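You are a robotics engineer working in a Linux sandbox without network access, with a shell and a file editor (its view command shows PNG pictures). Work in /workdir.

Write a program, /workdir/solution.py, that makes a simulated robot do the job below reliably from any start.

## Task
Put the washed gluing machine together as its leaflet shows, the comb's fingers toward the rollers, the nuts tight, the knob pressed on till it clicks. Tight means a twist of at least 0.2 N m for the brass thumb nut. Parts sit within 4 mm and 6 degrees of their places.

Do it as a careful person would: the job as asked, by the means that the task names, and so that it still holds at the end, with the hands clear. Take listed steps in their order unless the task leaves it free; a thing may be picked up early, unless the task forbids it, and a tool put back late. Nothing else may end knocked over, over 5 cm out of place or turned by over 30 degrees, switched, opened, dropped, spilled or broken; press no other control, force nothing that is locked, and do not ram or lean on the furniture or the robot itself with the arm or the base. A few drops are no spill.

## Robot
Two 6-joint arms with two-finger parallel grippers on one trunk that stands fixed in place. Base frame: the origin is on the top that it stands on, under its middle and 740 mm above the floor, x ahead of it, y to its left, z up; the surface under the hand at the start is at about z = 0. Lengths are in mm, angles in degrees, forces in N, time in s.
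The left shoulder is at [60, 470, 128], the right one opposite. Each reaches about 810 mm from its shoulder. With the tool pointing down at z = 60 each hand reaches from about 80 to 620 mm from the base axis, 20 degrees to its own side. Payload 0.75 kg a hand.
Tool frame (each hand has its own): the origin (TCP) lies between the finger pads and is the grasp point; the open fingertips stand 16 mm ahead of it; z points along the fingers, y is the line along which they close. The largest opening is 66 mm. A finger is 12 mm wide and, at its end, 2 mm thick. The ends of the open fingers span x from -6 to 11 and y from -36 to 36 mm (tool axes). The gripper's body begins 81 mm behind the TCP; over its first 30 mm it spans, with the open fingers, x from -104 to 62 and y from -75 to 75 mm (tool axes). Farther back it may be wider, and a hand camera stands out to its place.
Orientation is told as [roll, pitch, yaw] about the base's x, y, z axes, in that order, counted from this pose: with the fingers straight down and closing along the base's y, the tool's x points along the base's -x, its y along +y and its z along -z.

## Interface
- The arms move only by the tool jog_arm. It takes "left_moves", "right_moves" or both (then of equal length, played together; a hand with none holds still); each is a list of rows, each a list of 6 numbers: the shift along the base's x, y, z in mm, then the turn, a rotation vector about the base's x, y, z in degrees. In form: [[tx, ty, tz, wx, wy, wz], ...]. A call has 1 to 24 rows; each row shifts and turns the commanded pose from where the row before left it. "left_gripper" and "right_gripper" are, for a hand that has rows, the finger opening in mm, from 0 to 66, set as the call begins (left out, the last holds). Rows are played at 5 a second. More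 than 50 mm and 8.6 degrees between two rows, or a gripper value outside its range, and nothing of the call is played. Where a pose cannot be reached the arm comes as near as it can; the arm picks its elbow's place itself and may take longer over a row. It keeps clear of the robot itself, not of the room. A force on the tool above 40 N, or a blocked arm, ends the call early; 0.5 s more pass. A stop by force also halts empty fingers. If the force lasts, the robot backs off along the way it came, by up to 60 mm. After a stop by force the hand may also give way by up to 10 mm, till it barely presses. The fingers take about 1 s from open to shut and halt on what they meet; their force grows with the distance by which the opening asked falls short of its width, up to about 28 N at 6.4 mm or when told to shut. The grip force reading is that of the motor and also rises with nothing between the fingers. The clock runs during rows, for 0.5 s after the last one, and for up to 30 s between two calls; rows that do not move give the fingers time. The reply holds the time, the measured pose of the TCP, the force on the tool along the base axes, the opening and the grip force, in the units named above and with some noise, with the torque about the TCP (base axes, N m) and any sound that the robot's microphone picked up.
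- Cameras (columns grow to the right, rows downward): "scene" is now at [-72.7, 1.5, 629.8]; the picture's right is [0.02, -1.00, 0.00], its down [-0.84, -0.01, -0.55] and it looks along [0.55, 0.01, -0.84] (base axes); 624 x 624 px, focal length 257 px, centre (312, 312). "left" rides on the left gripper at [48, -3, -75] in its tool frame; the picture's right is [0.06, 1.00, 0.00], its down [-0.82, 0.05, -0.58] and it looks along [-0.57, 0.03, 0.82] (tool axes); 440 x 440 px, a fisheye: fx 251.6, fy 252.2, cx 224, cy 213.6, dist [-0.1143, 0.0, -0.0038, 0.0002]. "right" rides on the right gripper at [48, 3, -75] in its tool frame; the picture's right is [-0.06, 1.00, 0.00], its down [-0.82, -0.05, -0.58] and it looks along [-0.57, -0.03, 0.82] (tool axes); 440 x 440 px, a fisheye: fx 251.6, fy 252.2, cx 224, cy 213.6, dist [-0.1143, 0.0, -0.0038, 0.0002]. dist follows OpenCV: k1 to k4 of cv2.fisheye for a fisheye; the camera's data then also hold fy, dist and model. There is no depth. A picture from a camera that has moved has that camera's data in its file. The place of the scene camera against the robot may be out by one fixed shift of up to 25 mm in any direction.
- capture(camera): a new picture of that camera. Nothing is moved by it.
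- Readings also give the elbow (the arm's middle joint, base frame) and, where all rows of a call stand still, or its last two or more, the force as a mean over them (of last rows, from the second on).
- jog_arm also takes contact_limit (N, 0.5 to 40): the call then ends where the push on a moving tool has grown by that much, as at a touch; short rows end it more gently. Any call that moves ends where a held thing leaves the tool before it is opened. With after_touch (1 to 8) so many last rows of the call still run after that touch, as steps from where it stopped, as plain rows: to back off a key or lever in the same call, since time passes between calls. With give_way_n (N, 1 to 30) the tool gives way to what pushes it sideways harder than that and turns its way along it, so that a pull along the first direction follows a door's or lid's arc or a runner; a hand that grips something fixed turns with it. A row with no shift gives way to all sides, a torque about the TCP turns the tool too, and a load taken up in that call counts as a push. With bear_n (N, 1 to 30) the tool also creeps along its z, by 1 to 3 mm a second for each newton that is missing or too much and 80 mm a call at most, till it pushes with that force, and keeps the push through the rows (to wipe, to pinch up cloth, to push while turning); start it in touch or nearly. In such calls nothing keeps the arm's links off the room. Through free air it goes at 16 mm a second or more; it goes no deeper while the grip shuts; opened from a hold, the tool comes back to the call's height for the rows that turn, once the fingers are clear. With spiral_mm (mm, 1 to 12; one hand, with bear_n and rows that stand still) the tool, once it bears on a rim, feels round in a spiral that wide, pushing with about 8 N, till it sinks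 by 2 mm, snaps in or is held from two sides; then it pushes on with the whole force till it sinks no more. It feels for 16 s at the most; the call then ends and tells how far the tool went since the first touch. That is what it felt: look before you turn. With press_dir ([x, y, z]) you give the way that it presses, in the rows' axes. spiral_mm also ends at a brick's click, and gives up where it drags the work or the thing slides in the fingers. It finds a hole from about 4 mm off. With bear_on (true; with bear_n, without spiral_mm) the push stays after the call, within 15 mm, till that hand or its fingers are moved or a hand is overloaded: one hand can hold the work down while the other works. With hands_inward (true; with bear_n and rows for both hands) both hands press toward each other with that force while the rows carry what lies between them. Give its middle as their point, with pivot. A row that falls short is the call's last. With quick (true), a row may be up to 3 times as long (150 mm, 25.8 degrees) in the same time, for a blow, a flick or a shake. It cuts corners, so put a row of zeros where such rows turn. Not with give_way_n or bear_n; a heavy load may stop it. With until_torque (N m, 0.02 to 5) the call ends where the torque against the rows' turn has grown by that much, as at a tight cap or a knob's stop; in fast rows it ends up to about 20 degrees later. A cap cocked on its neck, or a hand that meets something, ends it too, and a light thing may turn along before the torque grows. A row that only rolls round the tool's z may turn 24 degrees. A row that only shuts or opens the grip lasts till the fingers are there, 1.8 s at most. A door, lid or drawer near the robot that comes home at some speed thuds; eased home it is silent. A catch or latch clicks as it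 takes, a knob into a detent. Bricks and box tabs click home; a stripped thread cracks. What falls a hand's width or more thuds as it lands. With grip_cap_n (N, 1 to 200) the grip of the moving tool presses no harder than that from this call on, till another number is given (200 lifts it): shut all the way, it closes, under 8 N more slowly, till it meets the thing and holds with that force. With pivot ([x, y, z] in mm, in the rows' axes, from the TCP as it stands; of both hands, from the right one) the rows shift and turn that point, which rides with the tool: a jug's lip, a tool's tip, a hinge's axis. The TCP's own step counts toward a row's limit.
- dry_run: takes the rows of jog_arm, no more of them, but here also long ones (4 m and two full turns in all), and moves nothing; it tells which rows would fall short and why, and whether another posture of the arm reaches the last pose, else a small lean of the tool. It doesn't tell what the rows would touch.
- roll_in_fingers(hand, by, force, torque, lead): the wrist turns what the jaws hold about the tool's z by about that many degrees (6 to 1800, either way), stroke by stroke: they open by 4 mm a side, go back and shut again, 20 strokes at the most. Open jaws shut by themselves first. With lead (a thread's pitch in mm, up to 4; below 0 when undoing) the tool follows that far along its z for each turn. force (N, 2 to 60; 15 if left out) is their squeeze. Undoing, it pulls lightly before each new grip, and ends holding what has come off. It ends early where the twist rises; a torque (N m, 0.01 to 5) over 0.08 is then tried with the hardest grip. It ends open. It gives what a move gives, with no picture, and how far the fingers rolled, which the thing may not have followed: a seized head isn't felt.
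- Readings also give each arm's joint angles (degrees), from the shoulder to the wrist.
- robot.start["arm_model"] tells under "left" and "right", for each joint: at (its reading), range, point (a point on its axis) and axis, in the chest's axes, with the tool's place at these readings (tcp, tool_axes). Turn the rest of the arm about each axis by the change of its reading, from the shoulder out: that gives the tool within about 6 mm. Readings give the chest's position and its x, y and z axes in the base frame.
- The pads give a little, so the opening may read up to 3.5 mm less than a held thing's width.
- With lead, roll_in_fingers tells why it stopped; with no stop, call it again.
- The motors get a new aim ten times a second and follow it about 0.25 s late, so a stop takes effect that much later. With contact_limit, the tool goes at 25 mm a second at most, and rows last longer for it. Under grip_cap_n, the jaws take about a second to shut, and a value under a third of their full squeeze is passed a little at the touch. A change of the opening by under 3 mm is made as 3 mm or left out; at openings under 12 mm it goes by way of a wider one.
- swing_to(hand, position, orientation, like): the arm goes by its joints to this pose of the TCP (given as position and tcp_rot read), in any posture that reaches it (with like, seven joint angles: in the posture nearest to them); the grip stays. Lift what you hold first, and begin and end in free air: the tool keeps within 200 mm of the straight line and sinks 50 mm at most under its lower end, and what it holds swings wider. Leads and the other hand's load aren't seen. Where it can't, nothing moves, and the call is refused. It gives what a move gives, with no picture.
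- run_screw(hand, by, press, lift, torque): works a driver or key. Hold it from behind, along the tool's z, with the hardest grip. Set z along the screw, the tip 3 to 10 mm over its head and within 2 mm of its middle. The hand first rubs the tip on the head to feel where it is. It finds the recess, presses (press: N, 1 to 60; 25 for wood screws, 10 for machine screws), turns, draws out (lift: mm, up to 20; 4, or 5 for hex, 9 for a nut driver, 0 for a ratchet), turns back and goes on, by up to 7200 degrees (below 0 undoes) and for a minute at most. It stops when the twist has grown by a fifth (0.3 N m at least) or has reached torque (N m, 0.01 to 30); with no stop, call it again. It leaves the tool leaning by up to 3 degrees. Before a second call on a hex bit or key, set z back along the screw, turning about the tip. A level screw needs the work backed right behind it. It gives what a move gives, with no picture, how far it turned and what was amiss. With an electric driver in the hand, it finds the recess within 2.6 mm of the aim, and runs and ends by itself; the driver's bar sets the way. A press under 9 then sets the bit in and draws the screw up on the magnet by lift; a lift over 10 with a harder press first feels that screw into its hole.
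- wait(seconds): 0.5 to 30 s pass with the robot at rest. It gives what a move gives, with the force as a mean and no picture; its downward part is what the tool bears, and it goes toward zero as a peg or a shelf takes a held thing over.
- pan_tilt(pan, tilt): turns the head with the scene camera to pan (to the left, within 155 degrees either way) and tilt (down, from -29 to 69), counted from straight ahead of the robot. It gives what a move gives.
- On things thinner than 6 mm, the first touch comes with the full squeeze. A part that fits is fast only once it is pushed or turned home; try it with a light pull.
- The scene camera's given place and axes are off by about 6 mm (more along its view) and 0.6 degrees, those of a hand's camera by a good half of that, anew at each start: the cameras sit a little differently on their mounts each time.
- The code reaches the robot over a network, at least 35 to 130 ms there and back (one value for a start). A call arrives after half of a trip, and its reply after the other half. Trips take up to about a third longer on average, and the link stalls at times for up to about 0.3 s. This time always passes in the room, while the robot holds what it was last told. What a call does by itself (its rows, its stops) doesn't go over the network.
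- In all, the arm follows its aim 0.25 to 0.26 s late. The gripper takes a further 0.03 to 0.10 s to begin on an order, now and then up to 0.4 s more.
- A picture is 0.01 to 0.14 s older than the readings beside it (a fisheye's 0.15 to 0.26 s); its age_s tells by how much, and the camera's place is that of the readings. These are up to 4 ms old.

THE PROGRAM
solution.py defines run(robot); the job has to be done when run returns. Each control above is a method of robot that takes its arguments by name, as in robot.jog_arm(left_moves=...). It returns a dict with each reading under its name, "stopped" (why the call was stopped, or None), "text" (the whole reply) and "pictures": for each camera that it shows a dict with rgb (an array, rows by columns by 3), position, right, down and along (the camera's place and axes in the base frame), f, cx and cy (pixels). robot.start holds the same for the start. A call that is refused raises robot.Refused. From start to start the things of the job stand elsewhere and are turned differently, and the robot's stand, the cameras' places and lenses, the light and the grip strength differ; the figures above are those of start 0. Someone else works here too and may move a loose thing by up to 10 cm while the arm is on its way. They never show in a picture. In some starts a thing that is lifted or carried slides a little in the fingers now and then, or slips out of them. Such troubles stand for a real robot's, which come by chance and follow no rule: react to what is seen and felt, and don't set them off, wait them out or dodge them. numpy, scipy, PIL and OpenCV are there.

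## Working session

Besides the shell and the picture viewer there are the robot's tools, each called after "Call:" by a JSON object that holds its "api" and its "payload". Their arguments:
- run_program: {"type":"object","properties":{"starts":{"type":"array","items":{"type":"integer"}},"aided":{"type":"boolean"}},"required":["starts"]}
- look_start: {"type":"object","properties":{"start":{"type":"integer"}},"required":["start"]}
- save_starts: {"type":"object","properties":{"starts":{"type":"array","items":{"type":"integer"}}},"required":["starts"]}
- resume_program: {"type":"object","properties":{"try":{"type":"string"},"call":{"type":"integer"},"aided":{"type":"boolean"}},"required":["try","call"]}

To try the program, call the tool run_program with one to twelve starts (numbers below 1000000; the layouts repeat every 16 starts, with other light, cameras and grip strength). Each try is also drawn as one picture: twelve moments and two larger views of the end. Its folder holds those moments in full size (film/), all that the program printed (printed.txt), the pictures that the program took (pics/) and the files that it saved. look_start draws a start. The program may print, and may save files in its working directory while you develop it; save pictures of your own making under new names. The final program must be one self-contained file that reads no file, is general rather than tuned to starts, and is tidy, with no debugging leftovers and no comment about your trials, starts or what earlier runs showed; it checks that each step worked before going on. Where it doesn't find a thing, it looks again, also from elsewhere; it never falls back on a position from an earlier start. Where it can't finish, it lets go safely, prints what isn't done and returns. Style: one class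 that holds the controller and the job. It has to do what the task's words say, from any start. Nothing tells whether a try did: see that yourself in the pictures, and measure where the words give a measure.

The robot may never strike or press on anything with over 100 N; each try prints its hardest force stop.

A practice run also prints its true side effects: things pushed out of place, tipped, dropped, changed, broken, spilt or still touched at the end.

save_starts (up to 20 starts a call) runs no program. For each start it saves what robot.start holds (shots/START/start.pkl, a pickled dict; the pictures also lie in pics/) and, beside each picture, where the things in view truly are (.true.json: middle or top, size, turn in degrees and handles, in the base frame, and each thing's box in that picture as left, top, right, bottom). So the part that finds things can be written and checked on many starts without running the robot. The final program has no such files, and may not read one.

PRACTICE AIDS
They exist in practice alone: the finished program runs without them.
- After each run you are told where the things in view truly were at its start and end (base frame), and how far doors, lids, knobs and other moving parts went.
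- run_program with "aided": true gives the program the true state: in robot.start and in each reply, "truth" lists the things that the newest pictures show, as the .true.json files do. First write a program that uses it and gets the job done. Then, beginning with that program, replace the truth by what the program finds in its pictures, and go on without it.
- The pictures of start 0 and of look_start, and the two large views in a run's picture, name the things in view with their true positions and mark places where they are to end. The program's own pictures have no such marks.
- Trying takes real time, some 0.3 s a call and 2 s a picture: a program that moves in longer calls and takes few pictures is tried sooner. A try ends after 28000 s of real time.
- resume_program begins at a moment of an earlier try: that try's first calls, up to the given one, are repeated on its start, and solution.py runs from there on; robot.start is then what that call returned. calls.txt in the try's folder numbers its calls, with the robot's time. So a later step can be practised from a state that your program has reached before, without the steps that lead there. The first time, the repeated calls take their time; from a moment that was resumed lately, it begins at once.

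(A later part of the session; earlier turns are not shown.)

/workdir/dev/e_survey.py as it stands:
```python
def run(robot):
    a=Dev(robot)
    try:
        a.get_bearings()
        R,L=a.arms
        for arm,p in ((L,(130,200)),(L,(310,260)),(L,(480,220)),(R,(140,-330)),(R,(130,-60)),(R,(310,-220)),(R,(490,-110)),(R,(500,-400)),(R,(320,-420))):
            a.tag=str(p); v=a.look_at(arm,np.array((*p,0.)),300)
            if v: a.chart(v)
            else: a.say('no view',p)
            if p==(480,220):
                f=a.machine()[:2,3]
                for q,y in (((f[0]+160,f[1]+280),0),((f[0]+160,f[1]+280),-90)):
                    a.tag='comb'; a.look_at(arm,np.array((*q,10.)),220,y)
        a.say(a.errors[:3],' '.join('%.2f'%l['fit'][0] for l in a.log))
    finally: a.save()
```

Call:
{"api": "run_program", "payload": {"starts": [0,2,3,5,6,7,8,9,10,12,13,14]}}

```text
start 0: the program ran to its end; ended at 101 s after 43 calls; force stops 0; side effects: none; picture: runs/010_start0/film.png
truly, at the start (base frame, mm): glue pan middle [482.0, -75.0, 14.0], turned 92.0 degrees; bronze half bearing middle [157.0, 75.0, 8.0], turned 44.0 degrees; white spacer block middle [400.0, -383.0, 21.0], turned -49.0 degrees; bronze half bearing middle [230.0, -333.0, 8.0], turned -56.0 degrees; black cap bar middle [218.0, -255.0, 6.0], turned -24.0 degrees; bronze half bearing middle [410.0, -177.0, 8.0], turned -88.0 degrees; white spacer block middle [217.0, -165.0, 21.0], turned 94.0 degrees; bronze half bearing middle [305.0, -315.0, 8.0], turned -69.0 degrees; black cap bar middle [406.0, -481.0, 6.0], turned 100.0 degrees; brass glue roller middle [231.0, 277.0, 38.0], turned -177.0 degrees; rubber feed roller middle [300.0, 289.0, 28.0], turned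 -177.0 degrees; steel metering roller middle [360.0, 293.0, 27.0], turned -177.0 degrees; pick-off comb middle [468.0, 248.0, 22.0], turned 113.0 degrees; brass thumb nut middle [271.0, -396.0, 7.0], turned 132.0 degrees; brass thumb nut middle [392.0, 48.0, 7.0], turned 55.0 degrees; brass thumb nut middle [155.0, -25.0, 7.0], turned -167.0 degrees
truly, at the end (base frame, mm): glue pan middle [482.0, -75.0, 14.0], turned 92.0 degrees; bronze half bearing middle [157.0, 75.0, 8.0], turned 44.0 degrees; white spacer block middle [400.0, -383.0, 21.0], turned -49.0 degrees; bronze half bearing middle [230.0, -333.0, 8.0], turned -56.0 degrees; black cap bar middle [218.0, -255.0, 6.0], turned -24.0 degrees; bronze half bearing middle [410.0, -177.0, 8.0], turned -88.0 degrees; white spacer block middle [217.0, -165.0, 21.0], turned 94.0 degrees; bronze half bearing middle [305.0, -315.0, 8.0], turned -69.0 degrees; black cap bar middle [406.0, -481.0, 6.0], turned 100.0 degrees; brass glue roller middle [231.0, 277.0, 38.0], turned -177.0 degrees; rubber feed roller middle [300.0, 289.0, 28.0], turned -177.0 degrees; steel metering roller middle [360.0, 293.0, 27.0], turned -177.0 degrees; pick-off comb middle [468.0, 248.0, 22.0], turned 113.0 degrees; brass thumb nut middle [271.0, -396.0, 7.0], turned 132.0 degrees; brass thumb nut middle [392.0, 48.0, 7.0], turned 55.0 degrees; brass thumb nut middle [155.0, -25.0, 7.0], turned -167.0 degrees
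[43 101s cpu10] [300.71  -5.69  -0.99] 0.66 0.70 0.66 0.70 0.79 0.71 0.80 0.73 0.71 0.80 0.80 0.74 0.73 0.00 0.65 0.73 0.77 0.00 0.82

start 2: the program crashed; ended at 23 s after 9 calls; force stops 0; side effects: none; picture: runs/010_start2/film.png
truly, at the start (base frame, mm): glue pan middle [457.0, 92.0, 14.0], turned 105.0 degrees; bronze half bearing middle [559.0, -418.0, 8.0], turned 6.0 degrees; white spacer block middle [178.0, -293.0, 21.0], turned -155.0 degrees; bronze half bearing middle [252.0, -333.0, 8.0], turned -99.0 degrees; black cap bar middle [154.0, -103.0, 6.0], turned 86.0 degrees; bronze half bearing middle [443.0, -228.0, 8.0], turned -81.0 degrees; white spacer block middle [539.0, -348.0, 21.0], turned 129.0 degrees; bronze half bearing middle [376.0, -417.0, 8.0], turned -58.0 degrees; black cap bar middle [321.0, -306.0, 6.0], turned 12.0 degrees; brass glue roller middle [159.0, 244.0, 38.0], turned 174.0 degrees; rubber feed roller middle [229.0, 245.0, 28.0], turned 174.0 degrees; steel metering roller middle [289.0, 239.0, 27.0], turned 174.0 degrees; pick-off comb middle [346.0, 214.0, 24.0], turned 77.0 degrees; brass thumb nut middle [390.0, -273.0, 7.0], turned 144.0 degrees; brass thumb nut middle [68.0, -261.0, 7.0], turned -24.0 degrees; brass thumb nut middle [173.0, -192.0, 7.0], turned -152.0 degrees
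truly, at the end (base frame, mm): glue pan middle [457.0, 92.0, 14.0], turned 105.0 degrees; bronze half bearing middle [559.0, -418.0, 8.0], turned 6.0 degrees; white spacer block middle [178.0, -293.0, 21.0], turned -155.0 degrees; bronze half bearing middle [252.0, -333.0, 8.0], turned -99.0 degrees; black cap bar middle [154.0, -103.0, 6.0], turned 86.0 degrees; bronze half bearing middle [443.0, -228.0, 8.0], turned -81.0 degrees; white spacer block middle [539.0, -348.0, 21.0], turned 129.0 degrees; bronze half bearing middle [376.0, -417.0, 8.0], turned -58.0 degrees; black cap bar middle [321.0, -306.0, 6.0], turned 12.0 degrees; brass glue roller middle [159.0, 244.0, 38.0], turned 174.0 degrees; rubber feed roller middle [229.0, 245.0, 28.0], turned 174.0 degrees; steel metering roller middle [289.0, 239.0, 27.0], turned 174.0 degrees; pick-off comb middle [346.0, 214.0, 24.0], turned 77.0 degrees; brass thumb nut middle [390.0, -273.0, 7.0], turned 144.0 degrees; brass thumb nut middle [68.0, -261.0, 7.0], turned -24.0 degrees; brass thumb nut middle [173.0, -192.0, 7.0], turned -152.0 degrees
Traceback (most recent call last):
  File "solution.py", line 848, in run
    a.get_bearings()
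    ~~~~~~~~~~~~~~^^
  File "solution.py", line 815, in get_bearings
    view = self.look_at(arm, carry(self.machine(), np.array((0, side * y, 20))), distance,
  File "solution.py", line 784, in look_at
    self.travel(arm, tool, 66)
    ~~~~~~~~~~~^^^^^^^^^^^^^^^
  File "solution.py", line 711, in travel
    self.park(other)
    ~~~~~~~~~^^^^^^^
  File "solution.py", line 727, in park
    self.travel(arm, PARKED[arm.hand], alone=False)
    ~~~~~~~~~~~^^^^^^^^^^^^^^^^^^^^^^^^^^^^^^^^^^^^
  File "solution.py", line 722, in travel
    raise self.Setback(f"no free way for the {arm.hand} arm")
<run_path>.Assembler.Setback: no free way for the right arm

start 3: the program ran to its end; ended at 88 s after 41 calls; force stops 0; side effects: none; picture: runs/010_start3/film.png
truly, at the start (base frame, mm): 
truly, at the end (base frame, mm): 
[41 88s cpu11] [296.88 -45.81   0.57] 0.70 0.71 0.67 0.65 0.77 0.73 0.78 0.74 0.74 0.79 0.79 0.81 0.73 0.00 0.67 0.70 0.78 0.86 0.81

start 5: the program ran to its end; ended at 84 s after 39 calls; force stops 0; side effects: none; picture: runs/010_start5/film.png
truly, at the start (base frame, mm): glue pan middle [474.0, 17.0, 14.0], turned -94.0 degrees; bronze half bearing middle [491.0, -535.0, 8.0], turned 41.0 degrees; white spacer block middle [269.0, -450.0, 21.0], turned -48.0 degrees; bronze half bearing middle [306.0, -320.0, 8.0], turned -71.0 degrees; black cap bar middle [444.0, -149.0, 6.0], turned 47.0 degrees; bronze half bearing middle [256.0, -213.0, 8.0], turned -90.0 degrees; white spacer block middle [217.0, -95.0, 21.0], turned -174.0 degrees; bronze half bearing middle [150.0, -363.0, 8.0], turned -96.0 degrees; black cap bar middle [381.0, -390.0, 6.0], turned 122.0 degrees; brass glue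 roller middle [180.0, 287.0, 38.0], turned 175.0 degrees; rubber feed roller middle [250.0, 288.0, 28.0], turned 175.0 degrees; steel metering roller middle [310.0, 282.0, 27.0], turned 175.0 degrees; pick-off comb middle [452.0, 310.0, 19.0], turned 18.0 degrees; brass thumb nut middle [369.0, -519.0, 7.0], turned -155.0 degrees; brass thumb nut middle [127.0, -86.0, 7.0], turned 8.0 degrees; brass thumb nut middle [229.0, -255.0, 7.0], turned -76.0 degrees
truly, at the end (base frame, mm): glue pan middle [474.0, 17.0, 14.0], turned -94.0 degrees; bronze half bearing middle [491.0, -535.0, 8.0], turned 41.0 degrees; white spacer block middle [269.0, -450.0, 21.0], turned -48.0 degrees; bronze half bearing middle [306.0, -320.0, 8.0], turned -71.0 degrees; black cap bar middle [444.0, -149.0, 6.0], turned 47.0 degrees; bronze half bearing middle [256.0, -213.0, 8.0], turned -90.0 degrees; white spacer block middle [217.0, -95.0, 21.0], turned -174.0 degrees; bronze half bearing middle [150.0, -363.0, 8.0], turned -96.0 degrees; black cap bar middle [381.0, -390.0, 6.0], turned 122.0 degrees; brass glue roller middle [180.0, 287.0, 38.0], turned 175.0 degrees; rubber feed roller middle [250.0, 288.0, 28.0], turned 175.0 degrees; steel metering roller middle [310.0, 282.0, 27.0], turned 175.0 degrees; pick-off comb middle [452.0, 310.0, 19.0], turned 18.0 degrees; brass thumb nut middle [369.0, -519.0, 7.0], turned -155.0 degrees; brass thumb nut middle [127.0, -86.0, 7.0], turned 8.0 degrees; brass thumb nut middle [229.0, -255.0, 7.0], turned -76.0 degrees
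[28 62s cpu7] no view (140, -330)
[39 84s cpu10] [305.52 -53.09  -0.31] 0.67 0.69 0.65 0.67 0.67 0.63 0.71 0.64 0.67 0.72 0.76 0.79 0.63 0.64 0.68 0.78 0.81 0.83

start 6: the program crashed; ended at 69 s after 29 calls; force stops 0; side effects: none; picture: runs/010_start6/film.png
truly, at the start (base frame, mm): 
truly, at the end (base frame, mm): 
Traceback (most recent call last):
  File "solution.py", line 851, in run
    a.tag=str(p); v=a.look_at(arm,np.array((*p,0.)),300)
                    ~~~~~~~~~^^^^^^^^^^^^^^^^^^^^^^^^^^^
  File "solution.py", line 784, in look_at
    self.travel(arm, tool, 66)
    ~~~~~~~~~~~^^^^^^^^^^^^^^^
  File "solution.py", line 722, in travel
    raise self.Setback(f"no free way for the {arm.hand} arm")
<run_path>.Assembler.Setback: no free way for the right arm

start 7: the program ran to its end; ended at 84 s after 39 calls; force stops 0; side effects: none; picture: runs/010_start7/film.png
truly, at the start (base frame, mm): 
truly, at the end (base frame, mm): 
[28 62s cpu8] no view (140, -330)
[39 84s cpu10] [294.65 -49.43   0.77] 0.73 0.75 0.72 0.77 0.70 0.64 0.73 0.64 0.65 0.69 0.74 0.77 0.67 0.71 0.75 0.79 0.90 0.86

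start 8: the program crashed; ended at 0 s after 0 calls; force stops 0; side effects: none; picture: runs/010_start8/film.png
truly, at the start (base frame, mm): 
truly, at the end (base frame, mm): 
Traceback (most recent call last):
  File "solution.py", line 848, in run
    a.get_bearings()
    ~~~~~~~~~~~~~~^^
  File "solution.py", line 815, in get_bearings
    view = self.look_at(arm, carry(self.machine(), np.array((0, side * y, 20))), distance,
  File "solution.py", line 784, in look_at
    self.travel(arm, tool, 66)
    ~~~~~~~~~~~^^^^^^^^^^^^^^^
  File "solution.py", line 711, in travel
    self.park(other)
    ~~~~~~~~~^^^^^^^
  File "solution.py", line 727, in park
    self.travel(arm, PARKED[arm.hand], alone=False)
    ~~~~~~~~~~~^^^^^^^^^^^^^^^^^^^^^^^^^^^^^^^^^^^^
  File "solution.py", line 722, in travel
    raise self.Setback(f"no free way for the {arm.hand} arm")
<run_path>.Assembler.Setback: no free way for the left arm

start 9: the program crashed; ended at 70 s after 31 calls; force stops 0; side effects: none; picture: runs/010_start9/film.png
truly, at the start (base frame, mm): glue pan middle [462.0, -3.0, 14.0], turned -77.0 degrees; bronze half bearing middle [373.0, -411.0, 8.0], turned -31.0 degrees; white spacer block middle [122.0, -335.0, 21.0], turned -129.0 degrees; bronze half bearing middle [230.0, -333.0, 8.0], turned -91.0 degrees; black cap bar middle [395.0, -215.0, 6.0], turned 73.0 degrees; bronze half bearing middle [133.0, -149.0, 8.0], turned 142.0 degrees; white spacer block middle [183.0, -119.0, 21.0], turned 158.0 degrees; bronze half bearing middle [288.0, -413.0, 8.0], turned -61.0 degrees; black cap bar middle [242.0, -507.0, 6.0], turned -47.0 degrees; brass glue roller middle [244.0, 253.0, 38.0], turned -165.0 degrees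; rubber feed roller middle [309.0, 278.0, 28.0], turned -165.0 degrees; steel metering roller middle [367.0, 294.0, 27.0], turned -165.0 degrees; pick-off comb middle [435.0, 312.0, 23.0], turned -75.0 degrees; brass thumb nut middle [352.0, -333.0, 7.0], turned -21.0 degrees; brass thumb nut middle [416.0, -350.0, 7.0], turned -36.0 degrees; brass thumb nut middle [440.0, -411.0, 7.0], turned 124.0 degrees
truly, at the end (base frame, mm): glue pan middle [462.0, -3.0, 14.0], turned -77.0 degrees; bronze half bearing middle [373.0, -411.0, 8.0], turned -31.0 degrees; white spacer block middle [122.0, -335.0, 21.0], turned -129.0 degrees; bronze half bearing middle [230.0, -333.0, 8.0], turned -91.0 degrees; black cap bar middle [395.0, -215.0, 6.0], turned 73.0 degrees; bronze half bearing middle [133.0, -149.0, 8.0], turned 142.0 degrees; white spacer block middle [183.0, -119.0, 21.0], turned 158.0 degrees; bronze half bearing middle [288.0, -413.0, 8.0], turned -61.0 degrees; black cap bar middle [242.0, -507.0, 6.0], turned -47.0 degrees; brass glue roller middle [244.0, 253.0, 38.0], turned -165.0 degrees; rubber feed roller middle [309.0, 278.0, 28.0], turned -165.0 degrees; steel metering roller middle [367.0, 294.0, 27.0], turned -165.0 degrees; pick-off comb middle [435.0, 312.0, 23.0], turned -75.0 degrees; brass thumb nut middle [352.0, -333.0, 7.0], turned -21.0 degrees; brass thumb nut middle [416.0, -350.0, 7.0], turned -36.0 degrees; brass thumb nut middle [440.0, -411.0, 7.0], turned 124.0 degrees
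Traceback (most recent call last):
  File "solution.py", line 851, in run
    a.tag=str(p); v=a.look_at(arm,np.array((*p,0.)),300)
                    ~~~~~~~~~^^^^^^^^^^^^^^^^^^^^^^^^^^^
  File "solution.py", line 784, in look_at
    self.travel(arm, tool, 66)
    ~~~~~~~~~~~^^^^^^^^^^^^^^^
  File "solution.py", line 722, in travel
    raise self.Setback(f"no free way for the {arm.hand} arm")
<run_path>.Assembler.Setback: no free way for the right arm

start 10: the program ran to its end; ended at 85 s after 41 calls; force stops 0; side effects: none; picture: runs/010_start10/film.png
truly, at the start (base frame, mm): 
truly, at the end (base frame, mm): 
[41 85s cpu11] [ 297.63 -147.86    0.11] 0.72 0.73 0.70 0.74 0.67 0.65 0.72 0.65 0.66 0.74 0.77 0.73 0.52 0.69 0.70 0.75 0.83 0.74 0.78

start 12: the program crashed; ended at 79 s after 37 calls; force stops 0; side effects: none; picture: runs/010_start12/film.png
truly, at the start (base frame, mm): 
truly, at the end (base frame, mm): 
Traceback (most recent call last):
  File "solution.py", line 851, in run
    a.tag=str(p); v=a.look_at(arm,np.array((*p,0.)),300)
                    ~~~~~~~~~^^^^^^^^^^^^^^^^^^^^^^^^^^^
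  File "solution.py", line 784, in look_at
    self.travel(arm, tool, 66)
    ~~~~~~~~~~~^^^^^^^^^^^^^^^
  File "solution.py", line 722, in travel
    raise self.Setback(f"no free way for the {arm.hand} arm")
<run_path>.Assembler.Setback: no free way for the right arm

start 13: the program crashed; ended at 77 s after 32 calls; force stops 0; side effects: none; picture: runs/010_start13/film.png
truly, at the start (base frame, mm): 
truly, at the end (base frame, mm): 
Traceback (most recent call last):
  File "solution.py", line 851, in run
    a.tag=str(p); v=a.look_at(arm,np.array((*p,0.)),300)
                    ~~~~~~~~~^^^^^^^^^^^^^^^^^^^^^^^^^^^
  File "solution.py", line 784, in look_at
    self.travel(arm, tool, 66)
    ~~~~~~~~~~~^^^^^^^^^^^^^^^
  File "solution.py", line 722, in travel
    raise self.Setback(f"no free way for the {arm.hand} arm")
<run_path>.Assembler.Setback: no free way for the right arm

start 14: the program crashed; ended at 84 s after 37 calls; force stops 0; side effects: none; picture: runs/010_start14/film.png
truly, at the start (base frame, mm): glue pan middle [362.0, -109.0, 14.0], turned 103.0 degrees; bronze half bearing middle [101.0, -326.0, 8.0], turned -40.0 degrees; white spacer block middle [268.0, -544.0, 21.0], turned -92.0 degrees; bronze half bearing middle [21.0, -292.0, 8.0], turned -89.0 degrees; black cap bar middle [199.0, -318.0, 6.0], turned 10.0 degrees; bronze half bearing middle [514.0, -420.0, 8.0], turned -150.0 degrees; white spacer block middle [203.0, -236.0, 21.0], turned 41.0 degrees; bronze half bearing middle [235.0, -446.0, 8.0], turned -85.0 degrees; black cap bar middle [240.0, -397.0, 6.0], turned -82.0 degrees; brass glue roller middle [145.0, 218.0, 38.0], turned -164.0 degrees; rubber feed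 roller middle [210.0, 245.0, 28.0], turned -164.0 degrees; steel metering roller middle [267.0, 262.0, 27.0], turned -164.0 degrees; pick-off comb middle [403.0, 299.0, 19.0], turned 6.0 degrees; brass thumb nut middle [28.0, -224.0, 7.0], turned 136.0 degrees; brass thumb nut middle [367.0, -480.0, 7.0], turned -18.0 degrees; brass thumb nut middle [150.0, -357.0, 7.0], turned -89.0 degrees
truly, at the end (base frame, mm): glue pan middle [362.0, -109.0, 14.0], turned 103.0 degrees; bronze half bearing middle [101.0, -326.0, 8.0], turned -40.0 degrees; white spacer block middle [268.0, -544.0, 21.0], turned -92.0 degrees; bronze half bearing middle [21.0, -292.0, 8.0], turned -89.0 degrees; black cap bar middle [199.0, -318.0, 6.0], turned 10.0 degrees; bronze half bearing middle [514.0, -420.0, 8.0], turned -150.0 degrees; white spacer block middle [203.0, -236.0, 21.0], turned 41.0 degrees; bronze half bearing middle [235.0, -446.0, 8.0], turned -85.0 degrees; black cap bar middle [240.0, -397.0, 6.0], turned -82.0 degrees; brass glue roller middle [145.0, 218.0, 38.0], turned -164.0 degrees; rubber feed roller middle [210.0, 245.0, 28.0], turned -164.0 degrees; steel metering roller middle [267.0, 262.0, 27.0], turned -164.0 degrees; pick-off comb middle [403.0, 299.0, 19.0], turned 6.0 degrees; brass thumb nut middle [28.0, -224.0, 7.0], turned 136.0 degrees; brass thumb nut middle [367.0, -480.0, 7.0], turned -18.0 degrees; brass thumb nut middle [150.0, -357.0, 7.0], turned -89.0 degrees
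Traceback (most recent call last):
  File "solution.py", line 851, in run
    a.tag=str(p); v=a.look_at(arm,np.array((*p,0.)),300)
                    ~~~~~~~~~^^^^^^^^^^^^^^^^^^^^^^^^^^^
  File "solution.py", line 784, in look_at
    self.travel(arm, tool, 66)
    ~~~~~~~~~~~^^^^^^^^^^^^^^^
  File "solution.py", line 722, in travel
    raise self.Setback(f"no free way for the {arm.hand} arm")
<run_path>.Assembler.Setback: no free way for the right arm
```

```bash
cd /workdir && ls && wc -l src/* dev/harness.py dev/lib.py dev/e_survey.py && cat src/10_geometry.py src/20_models.py
```

```text
dev
pics
runs
shots
solution.py
src
start0
  258 src/10_geometry.py
   12 src/20_models.py
  248 src/30_vision.py
  300 src/50_control.py
   26 dev/harness.py
   24 dev/lib.py
   15 dev/e_survey.py
  883 total
"""Put the gluing machine together with two soft arms and their cameras.

Lengths are in mm and angles in degrees.  Poses are 4 x 4 matrices; "world" is the robot's base
frame, "machine" has its origin on the table under the middle slots, x to the rear, y to the left.
"""
import itertools
import math
from types import SimpleNamespace as Record

import cv2
import numpy as np
from scipy.spatial.transform import Rotation

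AXES = np.eye(3)


# ---------------------------------------------------------------------------------- poses

def rigid(rotation, at=(0, 0, 0)):
    matrix = np.eye(4)
    matrix[:3, :3], matrix[:3, 3] = rotation, at
    return matrix


def spin(axis, angle):
    """Rotation matrix about the x (0), y (1) or z (2) axis."""
    c, s = math.cos(math.radians(angle)), math.sin(math.radians(angle))
    return np.array((((1, 0, 0), (0, c, -s), (0, s, c)), ((c, 0, s), (0, 1, 0), (-s, 0, c)),
                     ((c, -s, 0), (s, c, 0), (0, 0, 1)))[axis])


def pose(x=0, y=0, z=0, roll=0, pitch=0, yaw=0):
    return rigid(spin(2, yaw) @ spin(1, pitch) @ spin(0, roll), (x, y, z))


def inverse(matrix):
    return rigid(matrix[:3, :3].T, -matrix[:3, 3] @ matrix[:3, :3])


def carry(matrix, points):
    return points @ matrix[:3, :3].T + matrix[:3, 3]


def twist(step):
    """The pose made of a shift and a rotation vector."""
    return rigid(Rotation.from_rotvec(step[3:], degrees=True).as_matrix(), step[:3])


def between(first, second):
    """Shift and rotation vector, in the outer axes, that lead from one pose to another."""
    turn = Rotation.from_matrix(second[:3, :3] @ first[:3, :3].T).as_rotvec(degrees=True)
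    return np.r_[second[:3, 3] - first[:3, 3], turn]


def moved(matrix, step):
    """The pose shifted, and turned about its own origin, in the outer axes."""
    return rigid(twist(step)[:3, :3] @ matrix[:3, :3], matrix[:3, 3] + step[:3])


def lifted(matrix, height):
    return rigid(matrix[:3, :3], matrix[:3, 3] + (0, 0, height))


def norm(vector):
    return np.linalg.norm(vector, axis=-1)


def unit(vector):
    return vector / norm(vector)[..., None]


def spread(sigmas, rotation=AXES):
    """Covariance of a small pose change whose deviations are given along the rotation's axes."""
    both = np.kron(np.eye(2), rotation)
    return both @ np.diag(np.square(sigmas)) @ both.T


# ---------------------------------------------------------------------------------- the arms

SHOULDERS = {"left": np.array((60., 470, 128)), "right": np.array((60., -470, 128))}
UPPER_ARM, FOREARM, HAND = 305.94, 300.0, 199.8
JOINT_RANGE = np.array(((-135, -62, 14, -100, 14, -168), (135, 78, 150, 100, 121, 168)))
FRICTION = np.array((0.28, 0.55, 0.42, 0.12, 0.15, 0.28))  # how far each joint trails its aim
TIP = np.array((3.9, 0, 15.2))  # middle of the fingertips, tool axes
DOWN = pose(pitch=180)


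def limbs(hand, q):
    """Elbow, wrist and tool pose at these joint angles."""
    upper = spin(2, q[0]) @ spin(1, q[1])
    fore = upper @ spin(1, q[2])
    elbow = SHOULDERS[hand] + UPPER_ARM * upper[:, 2]
    wrist = elbow + FOREARM * fore[:, 2]
    rotation = fore @ spin(2, q[3]) @ spin(1, q[4]) @ spin(2, q[5])
    return elbow, wrist, rigid(rotation, wrist + HAND * rotation[:, 2])


def forward(hand, q):
    return limbs(hand, q)[2]


def joints(hand, tool):
    """Elbow-up joint angles for a tool pose; out of reach, those of the stretched arm."""
    x, y, z = tool[:3, 3] - HAND * tool[:3, 2] - SHOULDERS[hand]
    cosine = (x * x + y * y + z * z - UPPER_ARM ** 2 - FOREARM ** 2) / (2 * UPPER_ARM * FOREARM)
    bend = math.acos(min(max(cosine, -1), 1))
    lean = math.atan2(math.hypot(x, y), z) - math.atan2(
        FOREARM * math.sin(bend), UPPER_ARM + FOREARM * math.cos(bend))
    arm = np.degrees((math.atan2(y, x), lean, bend))
    m = (spin(2, arm[0]) @ spin(1, arm[1] + arm[2])).T @ tool[:3, :3]
    return np.r_[arm, np.degrees((math.atan2(m[1, 2], m[0, 2]), math.acos(min(m[2, 2], 1)),
                                  math.atan2(m[2, 1], -m[2, 0])))]


def in_range(q):
    return bool(np.all((q > JOINT_RANGE[0]) & (q < JOINT_RANGE[1])))


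def flexed(q, errors):
    """True joint angles from the motors' readings: offsets plus give under the hand's weight."""
    a, b, c, d = np.radians((q[1], q[1] + q[2], q[3], q[4]))
    weight = (0, math.sin(a) + math.sin(b), math.sin(b), -math.sin(b) * math.sin(c) * math.sin(d),
              math.sin(b) * math.cos(c) * math.cos(d) + math.cos(b) * math.sin(d), 0)
    return q + errors[:6] + errors[6:12] * weight


def finger_section(z, gap):
    """Corners of one finger's cross-section at this z of the tool."""
    back = TIP[2] - z
    near = np.interp(back, (0, 59, 67), (8.7, 20.5, 31.5))
    inner, outer = gap / 2 + 0.1 * back, gap / 2 + min(2.1 + 0.44 * back, 28)
    far = max(-1 - 0.366 * back, -28)
    return np.array(((far, inner, z), (near, inner, z), (near, outer, z), (far, outer, z)))


def grid(*spans, step):
    """Points on the surface of a box."""
    ticks = [np.linspace(a, b, int((b - a) / step) + 2) for a, b in spans]
    points = np.stack(np.meshgrid(*ticks), -1).reshape(-1, len(spans))
    return points[(np.abs(points[..., None] - np.array(spans)) < 1e-6).any((1, 2))]


HAND_BODY = np.vstack([grid(*box, step=7) for box in (
    ((-24, 26), (-76, 76), (-116, -81)), ((-105, -56), (-23, 23), (-138, -96)),
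    ((26, 62), (-12, 12), (-98, -75)))] + [grid((-40, 40), (-35, 35), (-235, -116), step=14)])


def hand_points(gap):
    """Points all over the gripper, in tool axes."""
    points = [HAND_BODY]
    for z in np.r_[TIP[2] + 0.5, 13:-12:-4, -12:-82:-7]:
        (x0, y0, _), _, (x1, y1, _), _ = finger_section(z, gap)
        ring = grid((x0, x1), (y0, y1), step=3.5 if z > -12 else 6)
        points += [np.c_[ring * (1, side), np.full(len(ring), z)] for side in (1, -1)]
    return np.vstack(points)


# ---------------------------------------------------------------------------------- shapes

def across(axis):
    return [a for a in range(3) if a != axis]


def circle(rod, level, count):
    """Points and tangents on a rod's rim; a rod is (axis, a, b, low, high, radius)."""
    axis, a, b, _, _, radius = rod
    u, v = AXES[across(axis)]
    turn = (np.arange(count)[:, None] + 0.5) * 2 * np.pi / count
    return ((a + radius * np.cos(turn)) * u + (b + radius * np.sin(turn)) * v + level * AXES[axis],
            np.cos(turn) * v - np.sin(turn) * u)


def line(start, end, step):
    count = max(round(norm(end - start) / step), 1)
    return (start + np.outer((np.arange(count) + 0.5) / count, end - start),
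            np.tile(unit(end - start), (count, 1)))


def inside(shape, points):
    def within(rod):
        axis, a, b, low, high, radius = rod
        return ((norm(points[:, across(axis)] - (a, b)) < radius)
                & (points[:, axis] > low) & (points[:, axis] < high))

    solid = ((points[:, None] > shape.boxes[..., 0])
             & (points[:, None] < shape.boxes[..., 1])).all(2).any(1)
    for rod in shape.rods:
        solid |= within(rod)
    for rod in shape.holes:
        solid &= ~within(rod)
    return solid


def make_shape(boxes=(), rods=(), holes=(), lines=(), step=1.5):
    """A solid of boxes and rods less bored holes, with its sharp edges and its convex pieces."""
    def ordered(rod):
        return (*rod[:3], *sorted(rod[3:5]), rod[5])

    def chunks(low, high):
        ticks = np.linspace(low, high, int((high - low) / 45) + 2)
        return list(zip(ticks, ticks[1:]))

    shape = Record(boxes=np.sort(np.reshape(boxes, (-1, 3, 2)).astype(float)), step=step, pieces=[],
                   rods=[ordered(rod) for rod in rods], holes=[ordered(rod) for rod in holes])
    edges = [line(np.array(a, float), np.array(b, float), step) for a, b in lines]
    for box in shape.boxes:
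        corners = np.array(list(itertools.product(*box)))
        edges += [line(a, b, step) for a, b in itertools.combinations(corners, 2)
                  if np.count_nonzero(a != b) == 1]
        shape.pieces += [np.array(list(itertools.product(*spans)))
                         for spans in itertools.product(*(chunks(*span) for span in box))]
    for rod in shape.rods + shape.holes:
        edges += [circle(rod, end, max(round(6.3 * rod[5] / step), 8)) for end in rod[3:5]]
    for rod in shape.rods:
        shape.pieces += [np.vstack([circle(rod, end, 16)[0] for end in ends])
                         for ends in chunks(*rod[3:5])]
    points, tangents = map(np.vstack, zip(*edges))
    u = unit(np.cross(tangents, (0.53, 0.31, 0.79)))
    v = np.cross(tangents, u)
    filled = sum(inside(shape, points + 0.25 * (math.cos(t) * u + math.sin(t) * v)).astype(int)
                 for t in np.arange(16) * np.pi / 8)
    sharp = (filled % 16 > 0) & (np.abs(filled - 8) > 1)
    shape.points, shape.tangents = points[sharp], tangents[sharp]
    return shape


def outline(shape, eye):
    """Edge points and tangents of a shape, with the rods' contours as seen from the eye."""
    edges = [(shape.points, shape.tangents)]
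    for axis, a, b, low, high, radius in shape.rods:
        u, v = AXES[across(axis)]
        da, db = eye @ u - a, eye @ v - b
        for side in (1, -1):
            turn = math.atan2(db, da) + side * math.acos(min(radius / math.hypot(da, db), 1))
            foot = (a + radius * math.cos(turn)) * u + (b + radius * math.sin(turn)) * v
            edges.append(line(foot + low * AXES[axis], foot + high * AXES[axis], shape.step))
    return map(np.vstack, zip(*edges))


def hidden(shape, eye, points, shrink=0.15):
    """Which points the shape hides from the eye."""
    ray = points - eye
    ray[np.abs(ray) < 1e-9] = 1e-9
    mask = np.zeros(len(points), bool)
    for box in shape.boxes:
        near, far = (box[:, 0] + shrink - eye) / ray, (box[:, 1] - shrink - eye) / ray
        enter, leave = np.minimum(near, far).max(1), np.maximum(near, far).min(1)
        mask |= (enter < leave) & (enter < 1) & (leave > 0)
    for axis, a, b, low, high, radius in shape.rods:
        flat, offset = ray[:, across(axis)], eye[across(axis)] - (a, b)
        square, mixed = (flat * flat).sum(1), flat @ offset
        root = np.sqrt(np.maximum(mixed ** 2 - square * (offset @ offset - (radius - shrink) ** 2), 0))
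        near, far = (np.array([[low + shrink], [high - shrink]]) - eye[axis]) / ray[:, axis]
        enter = np.maximum((-mixed - root) / square, np.minimum(near, far))
        leave = np.minimum((root - mixed) / square, np.maximum(near, far))
        mask |= (enter < leave) & (enter < 1) & (leave > 0)
    return mask


# ---------------------------------------------------------------------------------- the machine

SIDES = (1, -1)
PLATE = ((-62, -49.6, 72.3), (-49.6, -42.4, 54.3), (-42.4, -33.8, 72.3), (-33.8, -12.6, 109.6),
         (-12.6, 12.6, 34.3), (12.6, 33.8, 109.6), (33.8, 37.4, 72.3), (37.4, 46.5, 46.3),
         (46.5, 62, 72.3))  # a side plate's columns: from x, to x, top
FRAME = make_shape(
    [(-71.7, 71.7, -124.7, 124.7, 0, 7.3)]
    + [(a, b, 95 * side, 105 * side, 7.3, top) for side in SIDES for a, b, top in PLATE],
    [(2, x, 100 * side, 109.6, 132, 3) for side in SIDES for x in (-25, 25)], step=2.5)
```

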